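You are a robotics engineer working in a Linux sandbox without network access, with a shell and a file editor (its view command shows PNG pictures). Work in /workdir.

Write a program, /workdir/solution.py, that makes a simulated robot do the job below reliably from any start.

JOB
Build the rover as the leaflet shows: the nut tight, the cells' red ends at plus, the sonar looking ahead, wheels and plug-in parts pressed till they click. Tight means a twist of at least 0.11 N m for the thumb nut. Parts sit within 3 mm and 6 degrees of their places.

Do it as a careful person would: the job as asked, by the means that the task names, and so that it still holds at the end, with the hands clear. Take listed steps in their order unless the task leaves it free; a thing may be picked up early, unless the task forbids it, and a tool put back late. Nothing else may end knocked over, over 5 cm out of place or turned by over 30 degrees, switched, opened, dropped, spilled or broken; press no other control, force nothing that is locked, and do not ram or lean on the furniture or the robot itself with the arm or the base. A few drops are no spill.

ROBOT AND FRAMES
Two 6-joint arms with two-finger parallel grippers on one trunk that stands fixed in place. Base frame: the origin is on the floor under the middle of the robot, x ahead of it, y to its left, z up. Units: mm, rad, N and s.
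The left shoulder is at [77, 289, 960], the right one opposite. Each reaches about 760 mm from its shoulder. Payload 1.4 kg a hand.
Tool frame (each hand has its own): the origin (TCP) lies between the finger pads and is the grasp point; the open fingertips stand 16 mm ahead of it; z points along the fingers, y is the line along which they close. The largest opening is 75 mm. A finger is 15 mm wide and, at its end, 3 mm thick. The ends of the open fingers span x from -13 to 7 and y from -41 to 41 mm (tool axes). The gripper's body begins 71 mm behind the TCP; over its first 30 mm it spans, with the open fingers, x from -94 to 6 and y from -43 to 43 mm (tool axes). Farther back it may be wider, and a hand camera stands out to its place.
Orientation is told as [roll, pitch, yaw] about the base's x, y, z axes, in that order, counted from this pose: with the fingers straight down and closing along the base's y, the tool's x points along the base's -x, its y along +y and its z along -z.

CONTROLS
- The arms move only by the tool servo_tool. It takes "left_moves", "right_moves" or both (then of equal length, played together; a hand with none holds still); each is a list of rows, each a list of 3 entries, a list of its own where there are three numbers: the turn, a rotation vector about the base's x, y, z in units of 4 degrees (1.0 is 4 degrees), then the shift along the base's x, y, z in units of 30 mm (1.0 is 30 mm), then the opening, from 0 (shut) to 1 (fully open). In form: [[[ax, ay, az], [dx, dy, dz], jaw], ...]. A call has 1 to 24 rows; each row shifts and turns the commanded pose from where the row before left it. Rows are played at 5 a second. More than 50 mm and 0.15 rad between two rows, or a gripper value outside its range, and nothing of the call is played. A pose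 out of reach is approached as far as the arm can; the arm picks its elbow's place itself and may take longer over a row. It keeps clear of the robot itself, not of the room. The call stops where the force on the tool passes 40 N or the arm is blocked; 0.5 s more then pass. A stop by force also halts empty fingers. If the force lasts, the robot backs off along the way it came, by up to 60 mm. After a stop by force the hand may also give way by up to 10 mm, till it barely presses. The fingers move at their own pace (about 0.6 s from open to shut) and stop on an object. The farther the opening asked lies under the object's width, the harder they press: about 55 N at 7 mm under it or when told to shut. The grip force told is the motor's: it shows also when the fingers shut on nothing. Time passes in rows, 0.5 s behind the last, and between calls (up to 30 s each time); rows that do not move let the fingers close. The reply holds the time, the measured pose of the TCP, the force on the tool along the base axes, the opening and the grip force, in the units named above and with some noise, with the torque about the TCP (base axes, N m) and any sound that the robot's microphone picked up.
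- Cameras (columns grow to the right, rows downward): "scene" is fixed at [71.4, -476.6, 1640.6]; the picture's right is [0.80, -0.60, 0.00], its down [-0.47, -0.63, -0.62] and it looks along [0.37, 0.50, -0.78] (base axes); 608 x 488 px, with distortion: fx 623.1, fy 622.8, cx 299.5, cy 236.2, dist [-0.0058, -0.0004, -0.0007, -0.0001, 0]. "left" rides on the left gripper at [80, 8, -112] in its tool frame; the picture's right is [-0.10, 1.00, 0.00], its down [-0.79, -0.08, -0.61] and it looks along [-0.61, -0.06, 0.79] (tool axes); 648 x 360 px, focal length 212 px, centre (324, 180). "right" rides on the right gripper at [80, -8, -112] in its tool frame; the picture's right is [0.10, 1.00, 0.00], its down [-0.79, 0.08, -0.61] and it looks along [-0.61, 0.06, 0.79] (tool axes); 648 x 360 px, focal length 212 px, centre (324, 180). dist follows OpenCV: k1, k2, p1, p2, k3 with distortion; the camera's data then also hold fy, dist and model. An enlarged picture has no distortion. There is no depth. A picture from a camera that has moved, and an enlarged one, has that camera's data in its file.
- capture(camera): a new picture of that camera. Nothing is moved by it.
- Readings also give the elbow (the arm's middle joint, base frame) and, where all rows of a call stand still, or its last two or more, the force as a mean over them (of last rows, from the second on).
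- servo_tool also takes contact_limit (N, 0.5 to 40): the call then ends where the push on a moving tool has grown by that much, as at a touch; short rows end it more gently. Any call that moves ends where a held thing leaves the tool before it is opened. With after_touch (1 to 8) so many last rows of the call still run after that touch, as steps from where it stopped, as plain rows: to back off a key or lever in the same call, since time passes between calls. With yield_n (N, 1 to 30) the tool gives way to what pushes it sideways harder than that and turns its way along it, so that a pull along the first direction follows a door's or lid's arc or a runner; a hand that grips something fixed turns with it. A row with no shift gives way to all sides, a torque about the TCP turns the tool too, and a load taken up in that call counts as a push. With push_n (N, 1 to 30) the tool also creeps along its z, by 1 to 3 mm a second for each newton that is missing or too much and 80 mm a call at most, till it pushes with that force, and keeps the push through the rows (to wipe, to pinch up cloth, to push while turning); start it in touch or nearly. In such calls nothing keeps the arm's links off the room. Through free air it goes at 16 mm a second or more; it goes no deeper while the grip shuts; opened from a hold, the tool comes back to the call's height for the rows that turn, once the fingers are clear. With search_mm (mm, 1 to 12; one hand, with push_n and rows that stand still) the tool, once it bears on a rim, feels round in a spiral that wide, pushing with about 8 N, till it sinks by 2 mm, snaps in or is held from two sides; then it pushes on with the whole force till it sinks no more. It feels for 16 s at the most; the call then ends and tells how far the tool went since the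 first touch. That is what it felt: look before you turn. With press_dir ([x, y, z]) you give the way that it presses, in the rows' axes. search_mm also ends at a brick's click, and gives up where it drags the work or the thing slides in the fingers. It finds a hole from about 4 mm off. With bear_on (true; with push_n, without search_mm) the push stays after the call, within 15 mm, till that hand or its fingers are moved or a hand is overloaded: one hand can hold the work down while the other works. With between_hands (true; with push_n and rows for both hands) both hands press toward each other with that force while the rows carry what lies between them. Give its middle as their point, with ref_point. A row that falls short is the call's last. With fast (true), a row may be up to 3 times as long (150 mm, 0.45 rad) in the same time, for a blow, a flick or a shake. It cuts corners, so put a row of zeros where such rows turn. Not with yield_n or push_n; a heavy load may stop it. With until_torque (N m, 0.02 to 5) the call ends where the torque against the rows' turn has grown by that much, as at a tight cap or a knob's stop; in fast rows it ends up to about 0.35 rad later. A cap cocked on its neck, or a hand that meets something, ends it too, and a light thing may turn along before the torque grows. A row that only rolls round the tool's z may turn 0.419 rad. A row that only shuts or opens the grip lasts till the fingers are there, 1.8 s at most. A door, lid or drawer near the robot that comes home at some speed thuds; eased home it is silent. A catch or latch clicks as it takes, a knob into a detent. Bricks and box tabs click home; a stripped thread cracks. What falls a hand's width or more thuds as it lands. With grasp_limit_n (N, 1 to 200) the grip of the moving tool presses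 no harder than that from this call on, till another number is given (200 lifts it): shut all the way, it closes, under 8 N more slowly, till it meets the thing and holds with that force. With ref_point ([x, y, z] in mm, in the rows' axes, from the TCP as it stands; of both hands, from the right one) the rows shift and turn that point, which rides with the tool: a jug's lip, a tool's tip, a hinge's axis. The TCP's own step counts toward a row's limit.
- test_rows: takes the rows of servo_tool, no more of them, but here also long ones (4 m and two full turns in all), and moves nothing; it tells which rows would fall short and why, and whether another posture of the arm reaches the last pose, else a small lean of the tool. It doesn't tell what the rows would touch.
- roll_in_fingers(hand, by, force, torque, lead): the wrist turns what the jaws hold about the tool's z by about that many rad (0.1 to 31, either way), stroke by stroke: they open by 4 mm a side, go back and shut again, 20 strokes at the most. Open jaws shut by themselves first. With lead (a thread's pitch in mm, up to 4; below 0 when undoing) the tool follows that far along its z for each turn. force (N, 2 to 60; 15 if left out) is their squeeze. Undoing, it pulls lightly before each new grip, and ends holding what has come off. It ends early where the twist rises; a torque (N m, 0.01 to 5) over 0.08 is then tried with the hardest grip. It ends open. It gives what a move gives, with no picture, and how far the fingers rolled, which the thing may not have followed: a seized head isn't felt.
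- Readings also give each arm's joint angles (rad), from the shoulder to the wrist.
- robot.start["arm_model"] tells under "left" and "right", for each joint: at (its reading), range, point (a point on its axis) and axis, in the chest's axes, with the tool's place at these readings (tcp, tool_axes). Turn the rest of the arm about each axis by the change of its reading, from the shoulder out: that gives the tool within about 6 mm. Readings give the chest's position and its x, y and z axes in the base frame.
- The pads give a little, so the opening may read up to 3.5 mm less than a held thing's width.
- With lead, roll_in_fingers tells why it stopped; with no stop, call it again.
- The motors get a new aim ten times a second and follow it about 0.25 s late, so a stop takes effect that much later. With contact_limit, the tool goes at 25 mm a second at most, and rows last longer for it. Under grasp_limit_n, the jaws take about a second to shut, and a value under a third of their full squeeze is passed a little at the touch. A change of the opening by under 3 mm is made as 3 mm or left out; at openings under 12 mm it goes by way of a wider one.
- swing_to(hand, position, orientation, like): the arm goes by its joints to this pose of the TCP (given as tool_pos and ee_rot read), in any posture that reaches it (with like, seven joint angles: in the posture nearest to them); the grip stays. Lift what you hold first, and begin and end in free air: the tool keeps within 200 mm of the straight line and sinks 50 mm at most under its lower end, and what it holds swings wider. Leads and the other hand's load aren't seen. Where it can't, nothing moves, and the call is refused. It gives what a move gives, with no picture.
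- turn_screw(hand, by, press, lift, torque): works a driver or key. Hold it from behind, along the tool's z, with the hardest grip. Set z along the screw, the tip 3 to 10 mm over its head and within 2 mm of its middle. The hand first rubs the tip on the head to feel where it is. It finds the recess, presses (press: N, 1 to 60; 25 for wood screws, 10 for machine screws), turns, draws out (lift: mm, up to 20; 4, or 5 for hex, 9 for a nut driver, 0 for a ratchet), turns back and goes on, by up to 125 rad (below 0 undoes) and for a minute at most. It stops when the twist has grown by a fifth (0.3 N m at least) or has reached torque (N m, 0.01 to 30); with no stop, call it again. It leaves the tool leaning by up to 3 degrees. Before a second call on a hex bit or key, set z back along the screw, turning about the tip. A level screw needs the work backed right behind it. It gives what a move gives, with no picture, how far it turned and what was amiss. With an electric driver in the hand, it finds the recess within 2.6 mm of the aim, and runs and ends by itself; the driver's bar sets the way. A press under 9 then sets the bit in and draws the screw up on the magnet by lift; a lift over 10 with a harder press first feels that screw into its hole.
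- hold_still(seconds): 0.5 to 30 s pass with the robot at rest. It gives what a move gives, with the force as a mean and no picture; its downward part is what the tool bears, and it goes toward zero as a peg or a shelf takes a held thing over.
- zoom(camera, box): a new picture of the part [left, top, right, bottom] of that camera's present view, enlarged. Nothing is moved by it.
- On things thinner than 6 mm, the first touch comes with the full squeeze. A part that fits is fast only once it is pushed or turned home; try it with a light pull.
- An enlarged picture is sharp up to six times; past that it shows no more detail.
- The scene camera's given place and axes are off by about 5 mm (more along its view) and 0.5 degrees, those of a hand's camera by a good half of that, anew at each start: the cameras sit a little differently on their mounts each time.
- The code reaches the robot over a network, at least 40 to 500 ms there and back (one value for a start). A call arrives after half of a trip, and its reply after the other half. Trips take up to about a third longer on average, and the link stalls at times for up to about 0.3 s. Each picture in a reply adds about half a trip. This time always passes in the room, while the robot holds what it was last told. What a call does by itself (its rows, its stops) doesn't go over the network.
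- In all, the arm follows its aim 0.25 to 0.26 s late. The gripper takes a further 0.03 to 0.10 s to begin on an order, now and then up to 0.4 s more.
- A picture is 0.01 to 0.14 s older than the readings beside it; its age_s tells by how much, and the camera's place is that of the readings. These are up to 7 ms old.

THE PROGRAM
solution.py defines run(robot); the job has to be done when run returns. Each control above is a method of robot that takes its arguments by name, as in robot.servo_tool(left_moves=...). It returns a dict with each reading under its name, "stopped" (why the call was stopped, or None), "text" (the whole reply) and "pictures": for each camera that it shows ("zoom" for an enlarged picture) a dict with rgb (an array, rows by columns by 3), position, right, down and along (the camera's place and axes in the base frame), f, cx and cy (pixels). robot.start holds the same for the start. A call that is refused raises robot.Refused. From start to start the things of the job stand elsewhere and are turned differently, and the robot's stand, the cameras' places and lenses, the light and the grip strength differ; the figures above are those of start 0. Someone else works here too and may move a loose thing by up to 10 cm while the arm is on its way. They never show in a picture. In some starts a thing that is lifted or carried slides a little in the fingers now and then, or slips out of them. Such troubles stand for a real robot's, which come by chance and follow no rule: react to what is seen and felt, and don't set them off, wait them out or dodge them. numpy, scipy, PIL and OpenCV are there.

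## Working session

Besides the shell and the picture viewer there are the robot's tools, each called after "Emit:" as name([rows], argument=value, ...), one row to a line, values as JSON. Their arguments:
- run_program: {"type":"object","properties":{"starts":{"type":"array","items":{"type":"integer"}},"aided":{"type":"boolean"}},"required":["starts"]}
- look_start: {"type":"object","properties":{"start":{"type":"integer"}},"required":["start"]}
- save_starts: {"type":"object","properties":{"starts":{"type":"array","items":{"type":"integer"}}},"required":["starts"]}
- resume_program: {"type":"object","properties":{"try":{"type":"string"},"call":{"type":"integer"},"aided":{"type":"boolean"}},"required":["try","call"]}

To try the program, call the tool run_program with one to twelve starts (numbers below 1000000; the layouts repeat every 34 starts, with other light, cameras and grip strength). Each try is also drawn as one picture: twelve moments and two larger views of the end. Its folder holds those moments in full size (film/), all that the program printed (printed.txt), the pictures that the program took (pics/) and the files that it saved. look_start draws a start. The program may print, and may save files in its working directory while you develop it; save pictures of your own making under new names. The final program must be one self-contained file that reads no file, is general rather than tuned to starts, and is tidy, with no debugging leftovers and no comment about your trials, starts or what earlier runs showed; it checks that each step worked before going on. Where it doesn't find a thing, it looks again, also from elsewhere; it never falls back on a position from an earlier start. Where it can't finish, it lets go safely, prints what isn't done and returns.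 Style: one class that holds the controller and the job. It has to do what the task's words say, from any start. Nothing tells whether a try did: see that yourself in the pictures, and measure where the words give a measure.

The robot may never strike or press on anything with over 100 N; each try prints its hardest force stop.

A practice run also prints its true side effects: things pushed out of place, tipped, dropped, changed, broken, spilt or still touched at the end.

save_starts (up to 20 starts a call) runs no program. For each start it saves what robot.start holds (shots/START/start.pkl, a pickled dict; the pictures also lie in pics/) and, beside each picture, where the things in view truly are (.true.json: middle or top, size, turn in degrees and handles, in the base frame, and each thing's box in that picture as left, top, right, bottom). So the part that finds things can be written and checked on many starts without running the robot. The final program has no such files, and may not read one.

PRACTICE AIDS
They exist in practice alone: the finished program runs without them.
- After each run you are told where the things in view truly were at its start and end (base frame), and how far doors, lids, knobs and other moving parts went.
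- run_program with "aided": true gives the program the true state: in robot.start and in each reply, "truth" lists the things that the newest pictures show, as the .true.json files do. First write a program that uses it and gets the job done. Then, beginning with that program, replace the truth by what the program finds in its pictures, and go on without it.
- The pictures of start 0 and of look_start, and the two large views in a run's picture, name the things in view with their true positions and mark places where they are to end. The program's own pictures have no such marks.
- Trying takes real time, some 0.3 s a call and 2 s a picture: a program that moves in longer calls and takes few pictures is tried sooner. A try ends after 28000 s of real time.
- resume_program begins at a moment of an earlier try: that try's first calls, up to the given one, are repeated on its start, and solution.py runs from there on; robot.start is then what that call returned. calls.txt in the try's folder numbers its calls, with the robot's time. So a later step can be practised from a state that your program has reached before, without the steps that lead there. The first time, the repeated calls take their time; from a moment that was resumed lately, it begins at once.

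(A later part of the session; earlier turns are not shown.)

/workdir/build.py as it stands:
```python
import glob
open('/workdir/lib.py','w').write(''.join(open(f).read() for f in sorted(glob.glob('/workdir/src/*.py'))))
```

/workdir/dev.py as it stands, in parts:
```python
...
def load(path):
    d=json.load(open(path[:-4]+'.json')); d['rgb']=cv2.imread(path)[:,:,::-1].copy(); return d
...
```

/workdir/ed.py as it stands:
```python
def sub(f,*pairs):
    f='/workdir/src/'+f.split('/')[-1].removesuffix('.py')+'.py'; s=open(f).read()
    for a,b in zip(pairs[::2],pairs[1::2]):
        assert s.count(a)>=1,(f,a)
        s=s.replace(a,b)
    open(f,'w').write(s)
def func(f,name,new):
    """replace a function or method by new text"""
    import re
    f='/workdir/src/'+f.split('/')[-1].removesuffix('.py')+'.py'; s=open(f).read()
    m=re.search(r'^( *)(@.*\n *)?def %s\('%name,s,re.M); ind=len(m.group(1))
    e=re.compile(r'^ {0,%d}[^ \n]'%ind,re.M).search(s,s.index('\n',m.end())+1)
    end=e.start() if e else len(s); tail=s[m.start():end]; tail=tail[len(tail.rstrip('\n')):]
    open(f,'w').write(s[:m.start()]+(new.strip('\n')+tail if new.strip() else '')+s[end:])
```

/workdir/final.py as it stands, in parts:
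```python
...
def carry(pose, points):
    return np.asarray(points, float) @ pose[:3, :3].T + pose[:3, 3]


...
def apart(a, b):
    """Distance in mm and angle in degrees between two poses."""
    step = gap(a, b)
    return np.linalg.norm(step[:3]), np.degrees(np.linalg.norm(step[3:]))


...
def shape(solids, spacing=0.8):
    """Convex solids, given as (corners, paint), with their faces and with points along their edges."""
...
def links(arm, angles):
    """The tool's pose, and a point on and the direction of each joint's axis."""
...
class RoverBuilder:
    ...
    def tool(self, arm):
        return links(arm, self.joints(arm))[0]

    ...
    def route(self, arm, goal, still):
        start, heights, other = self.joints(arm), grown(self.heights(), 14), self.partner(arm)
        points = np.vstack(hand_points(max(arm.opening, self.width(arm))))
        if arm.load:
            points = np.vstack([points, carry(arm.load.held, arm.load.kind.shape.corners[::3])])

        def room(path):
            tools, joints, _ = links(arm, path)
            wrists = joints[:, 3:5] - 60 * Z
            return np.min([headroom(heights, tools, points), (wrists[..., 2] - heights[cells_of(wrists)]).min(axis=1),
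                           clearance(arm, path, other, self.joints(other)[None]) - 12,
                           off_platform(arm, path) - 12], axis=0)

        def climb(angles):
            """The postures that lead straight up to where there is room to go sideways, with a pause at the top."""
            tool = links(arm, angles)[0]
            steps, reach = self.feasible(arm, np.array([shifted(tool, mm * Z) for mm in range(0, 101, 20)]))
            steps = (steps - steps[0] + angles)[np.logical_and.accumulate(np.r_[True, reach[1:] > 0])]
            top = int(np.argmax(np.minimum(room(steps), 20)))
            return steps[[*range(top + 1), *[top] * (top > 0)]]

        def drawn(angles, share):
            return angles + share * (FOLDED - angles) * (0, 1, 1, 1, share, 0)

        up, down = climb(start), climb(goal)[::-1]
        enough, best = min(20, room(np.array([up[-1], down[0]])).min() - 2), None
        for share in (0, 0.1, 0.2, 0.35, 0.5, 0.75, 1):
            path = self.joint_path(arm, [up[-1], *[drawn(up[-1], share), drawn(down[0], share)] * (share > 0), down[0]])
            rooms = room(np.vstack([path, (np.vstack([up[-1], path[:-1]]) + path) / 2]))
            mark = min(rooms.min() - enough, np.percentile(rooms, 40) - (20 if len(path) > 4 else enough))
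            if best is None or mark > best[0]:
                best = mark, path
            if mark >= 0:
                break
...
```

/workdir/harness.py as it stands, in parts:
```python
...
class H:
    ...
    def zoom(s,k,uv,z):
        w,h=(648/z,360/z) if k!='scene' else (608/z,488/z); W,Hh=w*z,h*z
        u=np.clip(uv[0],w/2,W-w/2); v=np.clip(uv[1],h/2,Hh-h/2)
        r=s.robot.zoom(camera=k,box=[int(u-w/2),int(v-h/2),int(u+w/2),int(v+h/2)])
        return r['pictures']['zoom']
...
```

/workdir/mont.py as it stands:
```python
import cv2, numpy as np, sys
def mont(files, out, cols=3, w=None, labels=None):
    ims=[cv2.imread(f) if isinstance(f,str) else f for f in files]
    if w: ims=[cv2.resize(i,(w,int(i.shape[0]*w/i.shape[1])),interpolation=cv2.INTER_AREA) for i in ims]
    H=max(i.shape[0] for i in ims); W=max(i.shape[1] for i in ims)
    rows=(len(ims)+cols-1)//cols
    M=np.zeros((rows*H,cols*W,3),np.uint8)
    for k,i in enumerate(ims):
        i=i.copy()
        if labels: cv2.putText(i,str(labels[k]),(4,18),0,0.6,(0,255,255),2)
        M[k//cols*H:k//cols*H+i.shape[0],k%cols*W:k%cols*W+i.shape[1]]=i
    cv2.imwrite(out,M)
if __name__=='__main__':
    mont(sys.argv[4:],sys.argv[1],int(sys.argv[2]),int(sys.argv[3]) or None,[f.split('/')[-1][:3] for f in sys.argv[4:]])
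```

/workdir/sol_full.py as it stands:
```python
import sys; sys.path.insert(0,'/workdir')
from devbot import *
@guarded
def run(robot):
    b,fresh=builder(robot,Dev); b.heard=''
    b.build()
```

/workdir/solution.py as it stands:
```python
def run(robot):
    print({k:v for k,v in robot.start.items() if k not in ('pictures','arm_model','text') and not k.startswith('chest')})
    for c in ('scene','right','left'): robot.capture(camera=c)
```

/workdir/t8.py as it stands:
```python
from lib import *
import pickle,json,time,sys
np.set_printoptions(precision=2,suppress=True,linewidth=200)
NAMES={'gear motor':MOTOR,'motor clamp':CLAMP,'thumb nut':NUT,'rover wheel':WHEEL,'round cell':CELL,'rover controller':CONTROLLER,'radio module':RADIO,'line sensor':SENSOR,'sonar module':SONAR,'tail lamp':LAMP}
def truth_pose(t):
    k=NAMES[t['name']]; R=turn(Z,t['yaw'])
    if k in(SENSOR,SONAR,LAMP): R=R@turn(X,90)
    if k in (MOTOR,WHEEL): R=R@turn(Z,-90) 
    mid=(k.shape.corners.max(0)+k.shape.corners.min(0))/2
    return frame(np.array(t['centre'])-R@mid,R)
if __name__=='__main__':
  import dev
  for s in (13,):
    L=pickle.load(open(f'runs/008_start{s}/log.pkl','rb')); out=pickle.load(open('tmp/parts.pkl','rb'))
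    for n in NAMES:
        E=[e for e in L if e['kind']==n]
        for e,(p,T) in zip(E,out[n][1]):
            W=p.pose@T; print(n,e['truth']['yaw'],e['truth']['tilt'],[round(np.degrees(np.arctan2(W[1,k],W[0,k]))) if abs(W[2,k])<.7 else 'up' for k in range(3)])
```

View /workdir/tmp/m.png

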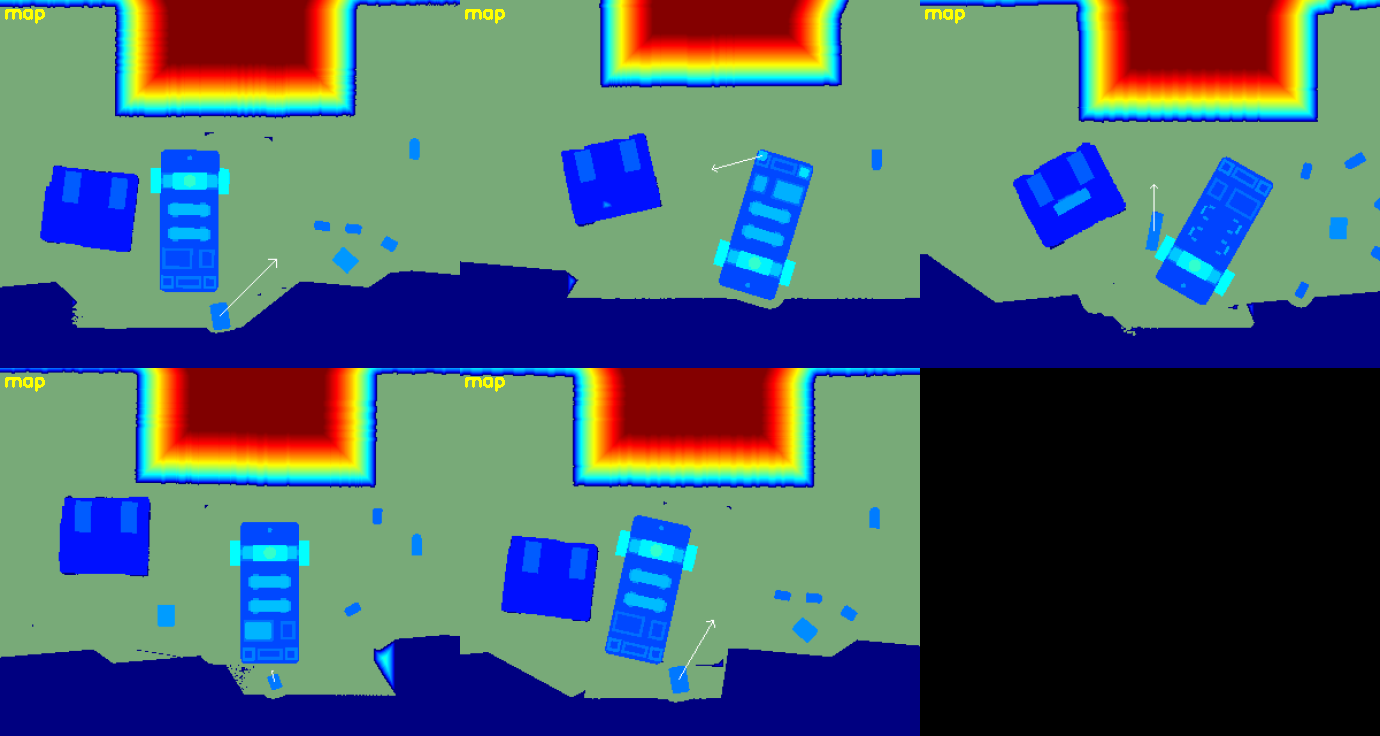

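```bash
cd /workdir && cp -r src src_074 && cp final.py final_074.py && cat > /tmp/e.py <<'EOF'
from ed import *
sub('f_motion',
'''            points = np.vstack([points, carry(arm.load.held, arm.load.kind.shape.corners[::3])])

''','''            points = np.vstack([points, carry(arm.load.held, arm.load.kind.shape.corners[::3])])
        # The soft wrist lags in a wide turn, so that the hand strays from its path.
        stray = min(30, apart(self.tool(arm), links(arm, goal)[0])[1] / 3)

''',
'top = int(np.argmax(np.minimum(room(steps), 20)))','top = int(np.argmax(np.minimum(room(steps), 20 + stray)))',
'enough, best = min(20, room(','enough, best = min(20 + stray / 2, room(')
EOF
PYTHONPATH=. python3 /tmp/e.py && python3 build.py && python3 chk.py && OMP_NUM_THREADS=1 python3 mock.py 5 | tail -3; cp sol_full.py solution.py; ls runs/074_start110/pics | sort -n | tail -2; python3 mont.py tmp/m.png 3 430 $(for s in 110 105 112; do ls runs/074_start$s/pics/*zoom.png | sort -t/ -k4 -n | tail -1; done)
```

```text
unused tell args
never used RoverBuilder
never used __init__
never used build
541 step press the tail lamp home
558 step mount the sonar
The rover is built.
1227_zoom.json
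1227_zoom.png
```

View /workdir/runs/074_start110/film.png

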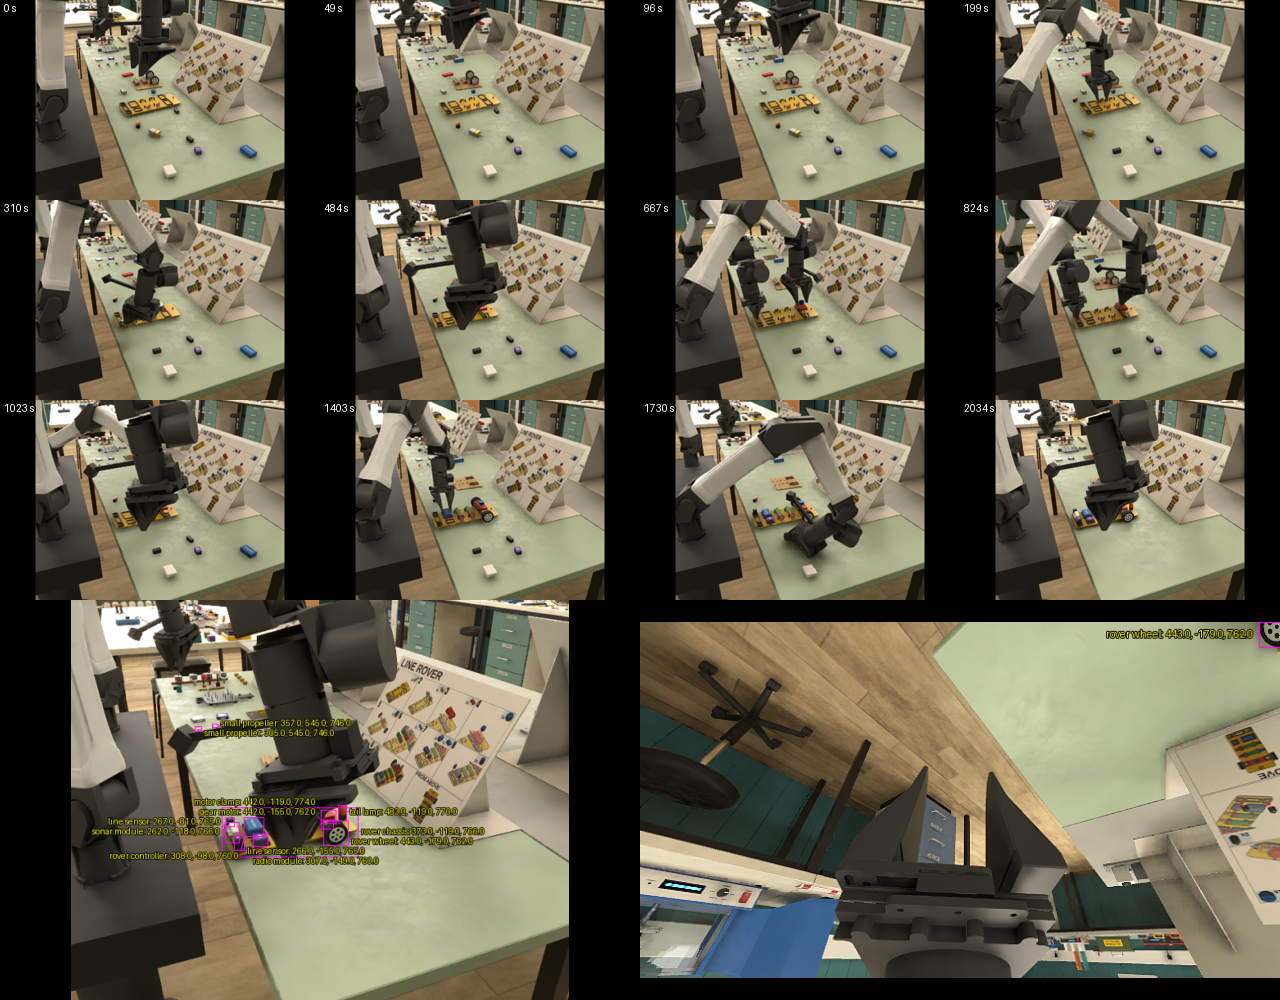

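```bash
cd /workdir && python3 - <<'EOF'
import glob,json,numpy as np
from mont import mont
fs=sorted(glob.glob('runs/074_start110/pics/*zoom.png'),key=lambda f:int(f.split('/')[-1].split('_')[0]))
out=[]
for f in fs[-60:]:
    d=json.load(open(f[:-3]+'json')); R=np.array([d['right'],d['down'],d['along']]); p=R@(np.array([442,-59,762])-d['position']); u=d['cx']+d['f']*p[0]/p[2]; v=d['cy']+d['f']*p[1]/p[2]
    if 40<u<600 and 30<v<330: out.append(f)
print(out[-3:], fs[-1]); mont(out[-2:]+fs[-1:],'tmp/m.png',3,430)
EOF
```

```text
['runs/074_start110/pics/1166_zoom.png', 'runs/074_start110/pics/1169_zoom.png', 'runs/074_start110/pics/1194_zoom.png'] runs/074_start110/pics/1227_zoom.png
```

View /workdir/tmp/m.png

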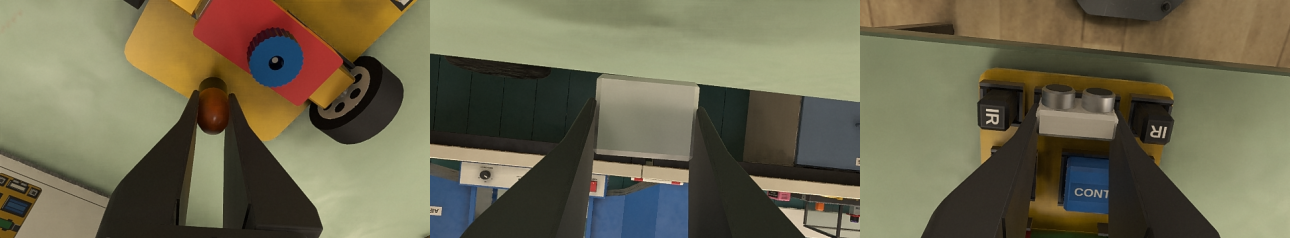

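```bash
cd /workdir && ls && wc -l src/*.py final_074.py && cat sol_full.py && cat make.py
```

```text
__pycache__
at.py
build.py
calib.py
chk.py
crop.py
dev.py
devbot.py
ed.py
final.py
final_074.py
harness.py
head.txt
kin.py
lg.sh
lib.py
make.py
mock.py
mon.sh
mont.py
pics
plot.py
pm.py
probe.py
runs
shots
sol_full.py
solution.py
src
src_065
src_069
src_070
src_071
src_072
src_074
start0
t1.py
t10.py
t11.py
t12.py
t13.py
t14.out
t14.py
t15.py
t16.py
t17.py
t18.py
t19.py
t2.py
t20.py
t21.py
t22.py
t23.py
t24.py
t25.py
t26.py
t27.py
t28.py
t29.py
t3.py
t30.py
t31.py
t32.py
t33.py
t34.py
t35.py
t4.py
t40.py
t41.py
t42.py
t43.py
t44.py
t45.py
t46.py
t47.py
t48.py
t49.py
t5.py
t50.py
t51.py
t52.py
t53.py
t6.py
t60.py
t61.py
t62.py
t63.py
t64.py
t65.py
t66.py
t67.py
t68.py
t7.py
t70.py
t71.py
t72.py
t73.py
t74.py
t75.py
t76.py
t77.py
t78.py
t79.py
t8.py
t9.py
tmp
tr.py
x_wheel.py
    68 src/a_geom.py
    78 src/b_shapes.py
   149 src/c_models.py
   178 src/d_vision.py
    53 src/d_wtints.py
   239 src/e_arm.py
   409 src/f_motion.py
   196 src/g_see.py
   214 src/g_survey.py
   138 src/h_plan.py
   118 src/h_station.py
   353 src/i_handle.py
   245 src/j_steps.py
   158 src/k_job.py
  2577 final_074.py
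  5173 total
import sys; sys.path.insert(0,'/workdir')
from devbot import *
@guarded
def run(robot):
    b,fresh=builder(robot,Dev); b.heard=''
    b.build()
"""writes the tidy single file (default final.py) from src/"""
import ast,glob,re,sys
src=''.join(open(f).read() for f in sorted(glob.glob('/workdir/src/*.py')))
lines=src.split('\n'); drop=set()
for n in ast.walk(ast.parse(src)):
    tell=isinstance(n,ast.Expr) and isinstance(n.value,ast.Call) and getattr(n.value.func,'attr','')=='tell'
    facts=isinstance(n,ast.Assign) and getattr(n.targets[0],'attr','')=='facts'
    if tell or facts: drop|=set(range(n.lineno-1,n.end_lineno))
    if isinstance(n,ast.FunctionDef) and n.name=='tell': drop|=set(range(n.lineno-2,n.end_lineno))
src=open('/workdir/head.txt').read()+'\n'.join(l for k,l in enumerate(lines) if k not in drop).rstrip('\n')+'\n\n\ndef run(robot):\n    RoverBuilder(robot).build()\n'
ast.parse(src); open(sys.argv[1] if len(sys.argv)>1 else '/workdir/final.py','w').write(src)
```

```bash
cd /workdir && cat devbot.py && diff -r src src_074; python3 build.py && python3 chk.py && df -h /workdir | tail -1 && du -sh runs
```

```text
from lib import *
import pickle,time
np.set_printoptions(precision=2,suppress=True,linewidth=200)
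def slim(pic):
    d=dict(vars(pic)); d['rgb']=pic.rgb.astype(np.uint8); d['arm']=pic.arm.side; d.pop('slopes',0); d['fingers']=None; return d
import re,traceback,cv2
from t8 import NAMES,truth_pose
def short(text):
    return ' '.join(l for l in text.split('\n') if not re.match(r'\s*(clock|left_|right_|chest|left joints|right joints|:)',l))[:200]
class Dev(RoverBuilder):
    ab=False; cap=4200; verbose=True; save=True; n=0; quiet=('load',)
    def tell(self,what,*a):
        import io
        out=io.StringIO()
        with contextlib.redirect_stdout(out): self.tell2(what,*a)
        with open('log.txt','a') as f: f.write(out.getvalue())
    def halted(self,arms,reason):
        self.tell('halted',reason,[self.force(a) for a in arms]); super().halted(arms,reason)
    def match(self,pic,body,pose,others,*a,**k):
        r=super().match(pic,body,pose,others,*a,**k)
        import sys; who=sys._getframe(2).f_code.co_name if sys._getframe(1).f_code.co_name=='sought' else sys._getframe(1).f_code.co_name
        if r.score<0.55 and who in('see_part','see_seated','see_chassis'):
            nm=lambda x:next((n for n,v in FIXED.items() if getattr(v,'shape',v) is x),None) or self.width(pic.arm)
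            d=slim(pic); d.pop('tints',0); d['rgb']=cv2.imencode('.png',d['rgb'])[1]
            pickle.dump((d,nm(body),pose,[(nm(x),p) for x,p in others],a,k,r.score),open('m%06.1f_%s.pkl'%(self.reading['clock'],who),'wb'))
        return r
    def recover(self):
        self.tell('recover'); super().recover()
    def note(self,reply):
        super().note(reply)
        if reply['clock']>self.cap: raise TimeoutError('cap')
        if reply.get('heard'): self.tell('heard',reply['heard'])
        if (t:=short(reply.get('text',''))).strip() and 'pictures' in reply and 'zoom' not in reply['pictures']:
            with open('texts.txt','a') as f: f.write('%.1f %s\n'%(reply['clock'],t))
        with open('trace.pkl','ab') as f:
            pickle.dump((reply['clock'],self.chassis.astype('f'),{a.side:(self.tool(a).astype('f'),(self.command(a)-self.motors(a)).astype('f'),self.force(a),reply[a.side+'_moment'],self.width(a),self.motors(a).astype('f')) for a in self.arms}),f)
    def bear(self,pushes,start,end):
        if self.ab and len(pushes)==2 and end>0:
            start=super().bear([SimpleNamespace(**{**vars(p),"sway":np.zeros((3,6))}) for p in pushes],start,end); self.tell("PLAIN",end)
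            if self.clicked(): self.tell('PLAIN',end); return start
        r=super().bear(pushes,start,end)
        if self.clicked() and len(pushes)==1: self.tell('SWAY',end)
        return r
    def chart(self):
        super().chart(); show_map(self)
    def tell2(self,what,*a):
        c='%6.1f %s'%(self.reading['clock'],what); F=lambda g:np.r_[g[:3],np.degrees(g[3:])].round(1)
        if what in('part','load'):
            part,pic,seen=a[:3]; ref=a[3] if what=='part' else pic.tool@part.taken
            g=gap(ref,seen.pose)
            if what=='load': g=np.kron(np.eye(2),pic.tool[:3,:3].T)@g
            print(c,part.kind.name,'%.2f'%seen.score,seen.count,F(g))
            if self.save and (what=='part' or seen.score<0.55):
                import dev; self.n+=1; cv2.imwrite('v%04d_%s.jpg'%(self.reading['clock'],what),dev.draw(pic,[(part.kind.shape,seen.local)]+self.scenery(pic,part),1))
        elif what=='clue':
            kind,pic,seen=a; import dev; self.n+=1; cv2.imwrite('v%04d_%s_%.2f.jpg'%(self.reading['clock'],kind.name.replace(' ','_'),seen.score),dev.draw(pic,[(kind.shape,seen.local)],1))
            print(c,kind.name,'%.2f'%seen.score,seen.pose[:3,3].round(),seen.pose[2,:3])
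        elif what=='step': checkpoint(self,'%.0f %s'%(self.reading['clock'],a[0]))
        elif what=='plan': m=a[1]; print(c,a[0].kind.name,m.arm.side,'SEAT' if m.seating else m.goal[:2,3].round(),np.round(m.hold.tilts),m.hold.width)
        elif what=='ends':
            print(c,np.round(a[2],1)); self.n+=1; cv2.imwrite('v%03d_ends.png'%self.n,a[1].rgb[...,::-1].astype(np.uint8)); pickle.dump((a[0].pose,slim(a[1])),open('v%03d_ends.pkl'%self.n,'wb'))
        elif what=='inspect':
            part,pic,seen,miss=a; r=fit(pic,part.kind.shape,seen.local,self.scenery(pic,part),None,spread(8,2),(.7,.5,.4))
            print(c,part.kind.name,'%.2f'%seen.score,seen.count,F(miss),'loose',F(gap(part.seat,inverse(self.chassis)@pic.pose@r.pose))[:3],'d %.0f'%np.linalg.norm(r.pose[:3,3]))
            import dev; self.n+=1; cv2.imwrite('v%04d_%s.jpg'%(self.reading['clock'],what),dev.draw(pic,[(part.kind.shape,seen.local)]+self.scenery(pic,part),1))
        elif what=='trim': print(c,int(a[0]),(1e3*a[1]).round().astype(int),(1e3*a[2]).round().astype(int))
        elif what=='grip': print(c,a[1],a[2],F(a[3]))
        elif what=='miss': print(c,F(a[1]))
        elif what=='press': print(c,a[0],a[2],short(a[3]))
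        else: print(c,*a)
def all_truth(s):
    import json,glob
    T={}
    for f in glob.glob('/workdir/shots/%d/pics/*.true.json'%(s%34)):
        d=json.load(open(f)); d=d if isinstance(d,list) else d.get('things',d)
        for t in d: T[t['name'],tuple(np.round(t['centre']))]=t
    return list(T.values())
def from_truth(b,truth):
    ch=[t for t in truth if t['name']=='rover chassis'][0]
    b.learnt[60:]=*ch['centre'][:2],740,np.radians(ch['yaw']); b.chassis=b.resting_chassis()
    b.parts=[Part(NAMES[t['name']],truth_pose(t),6.*(NAMES[t['name']] in (WHEEL,CELL))) for t in truth if t['name'] in NAMES]
    for p in b.parts: p.pose=tidied(p.kind,p.pose)
    b.note_rest()
    b.ground[:]=0; b.bare[:]=False
    xs=np.array([p.pose[:2,3] for p in b.parts]); lo,hi=cells_of(xs.min(0)-15),cells_of(xs.max(0)+15); b.bare[lo[0]:hi[0],lo[1]:hi[1]]=True
    g=np.full(MAP_SHAPE,-999,np.float32)
    for t in truth:
        T=frame((*t['centre'][:2],0),turn(Z,t.get('yaw',0)))
        if t['name']=='wheel rest': stamp(g,shape([(block((150,130,12)),'wood')]),T)
    lf=[t for t in truth if t['name']=='leaflet']
    T=frame((*lf[0]['centre'][:2],0),turn(Z,lf[0]['yaw'])) if lf else frame((ch['centre'][0]+230,ch['centre'][1],0),turn(Z,-90))
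    for k in range(12): stamp(g,shape([(block((390,10,2*min(275,30*k+30)),(0,-45+9*k,0)),'wood')]),T)
    b.ground=np.maximum(b.ground,g)
def guarded(f):
    def run(robot):
        try: f(robot)
        except Exception: print(''.join(traceback.format_exc().split('\n  File')[-3:])[-900:])
    return run
import glob,os
class Counting:
    def __init__(s,robot,n=0): s.r=robot; s.n=n; s.start=robot.start; s.Refused=robot.Refused
    def __getattr__(s,k):
        f=getattr(s.r,k)
        def g(**kw): s.n+=1; return f(**kw)
        return g
FIXED={k.name:k for k in LEAFLET_ORDER}; FIXED['chassis']=CHASSIS
def checkpoint(b,label=''):
    class P(pickle.Pickler):
        def persistent_id(s,o): return next((n for n,k in FIXED.items() if k is o),None)
    d={k:v for k,v in vars(b).items() if k not in('robot','reading')}
    with open('ck_%d_%.1f.pkl'%(b.robot.n,b.reading['clock']),'wb') as f: P(f).dump(d)
    print('CK',b.robot.n,label)
def builder(robot,cls,runs=None):
    """a fresh builder, or one restored from the checkpoint that matches a resumed moment"""
    if robot.start['clock']<1: return cls(Counting(robot)),True
    class U(pickle.Unpickler):
        def persistent_load(s,n): return FIXED[n]
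    fs=sorted(glob.glob('/workdir/runs/%s/ck_*.pkl'%(runs or '*_'+os.getcwd().split('_')[-1])))
    f=min(fs[::-1],key=lambda f:abs(float(f.split('_')[-1][:-4])-robot.start['clock']))
    b=cls.__new__(cls); vars(b).update(U(open(f,'rb')).load()); b.robot=Counting(robot,int(f.split('_')[-2])); patch(b); b.reading=dict(robot.start); print('from',f,robot.start['clock']); return b,False
def start_no(): return int(re.search(r'start(\d+)',os.getcwd()).group(1))
def aided_setup(b):
    from_truth(b,all_truth(start_no()))
    for arm in b.arms: b.swing(arm,b.motors(arm))
    for arm in b.arms:
        b.travel(arm,solve(arm,frame((300,np.sign(arm.root[1])*170,1030),turn(Y,-10)@DOWN))[0],3)
        assert b.learn_mount(arm) and b.calibrate(arm)
    checkpoint(b,'calibrated')
def fit_part(b,p):
    for _ in range(4):
        seats=[s for s in p.kind.seats if not any(q.seat is not None and q.kind is p.kind and apart(q.seat,s)[0]<5 for q in b.parts)]
        m=b.plan(p,seats); print('PLAN',p.kind.name,m and (m.arm.side,m.seating,np.round(m.hold.tilts),m.hold.width))
        b.take(p,m)
        if m.seating: r=b.seat(p,m); checkpoint(b,p.kind.name); return r
        b.put_down(p,m)

def show_map(b,name='map.png'):
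    h=b.heights()-b.table(); im=cv2.applyColorMap((np.sqrt(np.clip(h,0,300)/300)*255).astype(np.uint8),cv2.COLORMAP_JET); im[b.bare&(h<1)]=(120,170,120); cv2.imwrite(name,im[::-1,::-1])
def setup(b):
    for arm in b.arms: b.swing(arm,b.motors(arm))
    b.find_chassis()
    for arm in b.arms:
        b.overlook(arm,420,b.chassis[1,3]+np.sign(arm.root[1])*200)
        assert b.learn_mount(arm) and b.calibrate(arm)
    b.survey(); show_map(b); T=all_truth(start_no())
    err=[min(np.linalg.norm(truth_pose(t)[:2,3]-p.pose[:2,3]) for t in T if NAMES.get(t['name']) is p.kind) for p in b.parts]
    print('missing',[k.name for k in b.missing()],'worst %.0f'%max(err),'|',', '.join(b.cl))
    checkpoint(b,'surveyed')
def load_ck(f,cls=None):
    class U(pickle.Unpickler):
        def persistent_load(s,n): return FIXED[n]
    cls=cls or Dev; b=cls.__new__(cls); vars(b).update(U(open(glob.glob(f)[0],'rb')).load()); return b

def patch(b):
    for k,v in dict(lost_wheel=np.eye(4),bearable=99.,tries=0,frames=np.zeros(MAP_SHAPE,np.float32)).items(): vars(b).setdefault(k,v)
    for p in b.parts:
        if p.seat is not None: p.seat=min(p.kind.seats,key=lambda s:apart(s,p.seat)[0])
diff -r src/f_motion.py src_074/f_motion.py
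336,337d335
<         # The soft wrist lags in a wide turn, so that the hand strays from its path.
<         stray = min(30, apart(self.tool(arm), links(arm, goal)[0])[1] / 3)
351c349
<             top = int(np.argmax(np.minimum(room(steps), 20 + stray)))
---
>             top = int(np.argmax(np.minimum(room(steps), 20)))
358c356
<         enough, best = min(20 + stray / 2, room(np.array([up[-1], down[0]])).min() - 2), None
---
>         enough, best = min(20, room(np.array([up[-1], down[0]])).min() - 2), None
unused tell args
never used RoverBuilder
never used __init__
never used build
/dev/vda        252G   26G   57G  31% /
24G	runs
```

```bash
cd /workdir && cat solution.py
```

```text
import sys; sys.path.insert(0,'/workdir')
from devbot import *
@guarded
def run(robot):
    b,fresh=builder(robot,Dev); b.heard=''
    b.build()
```

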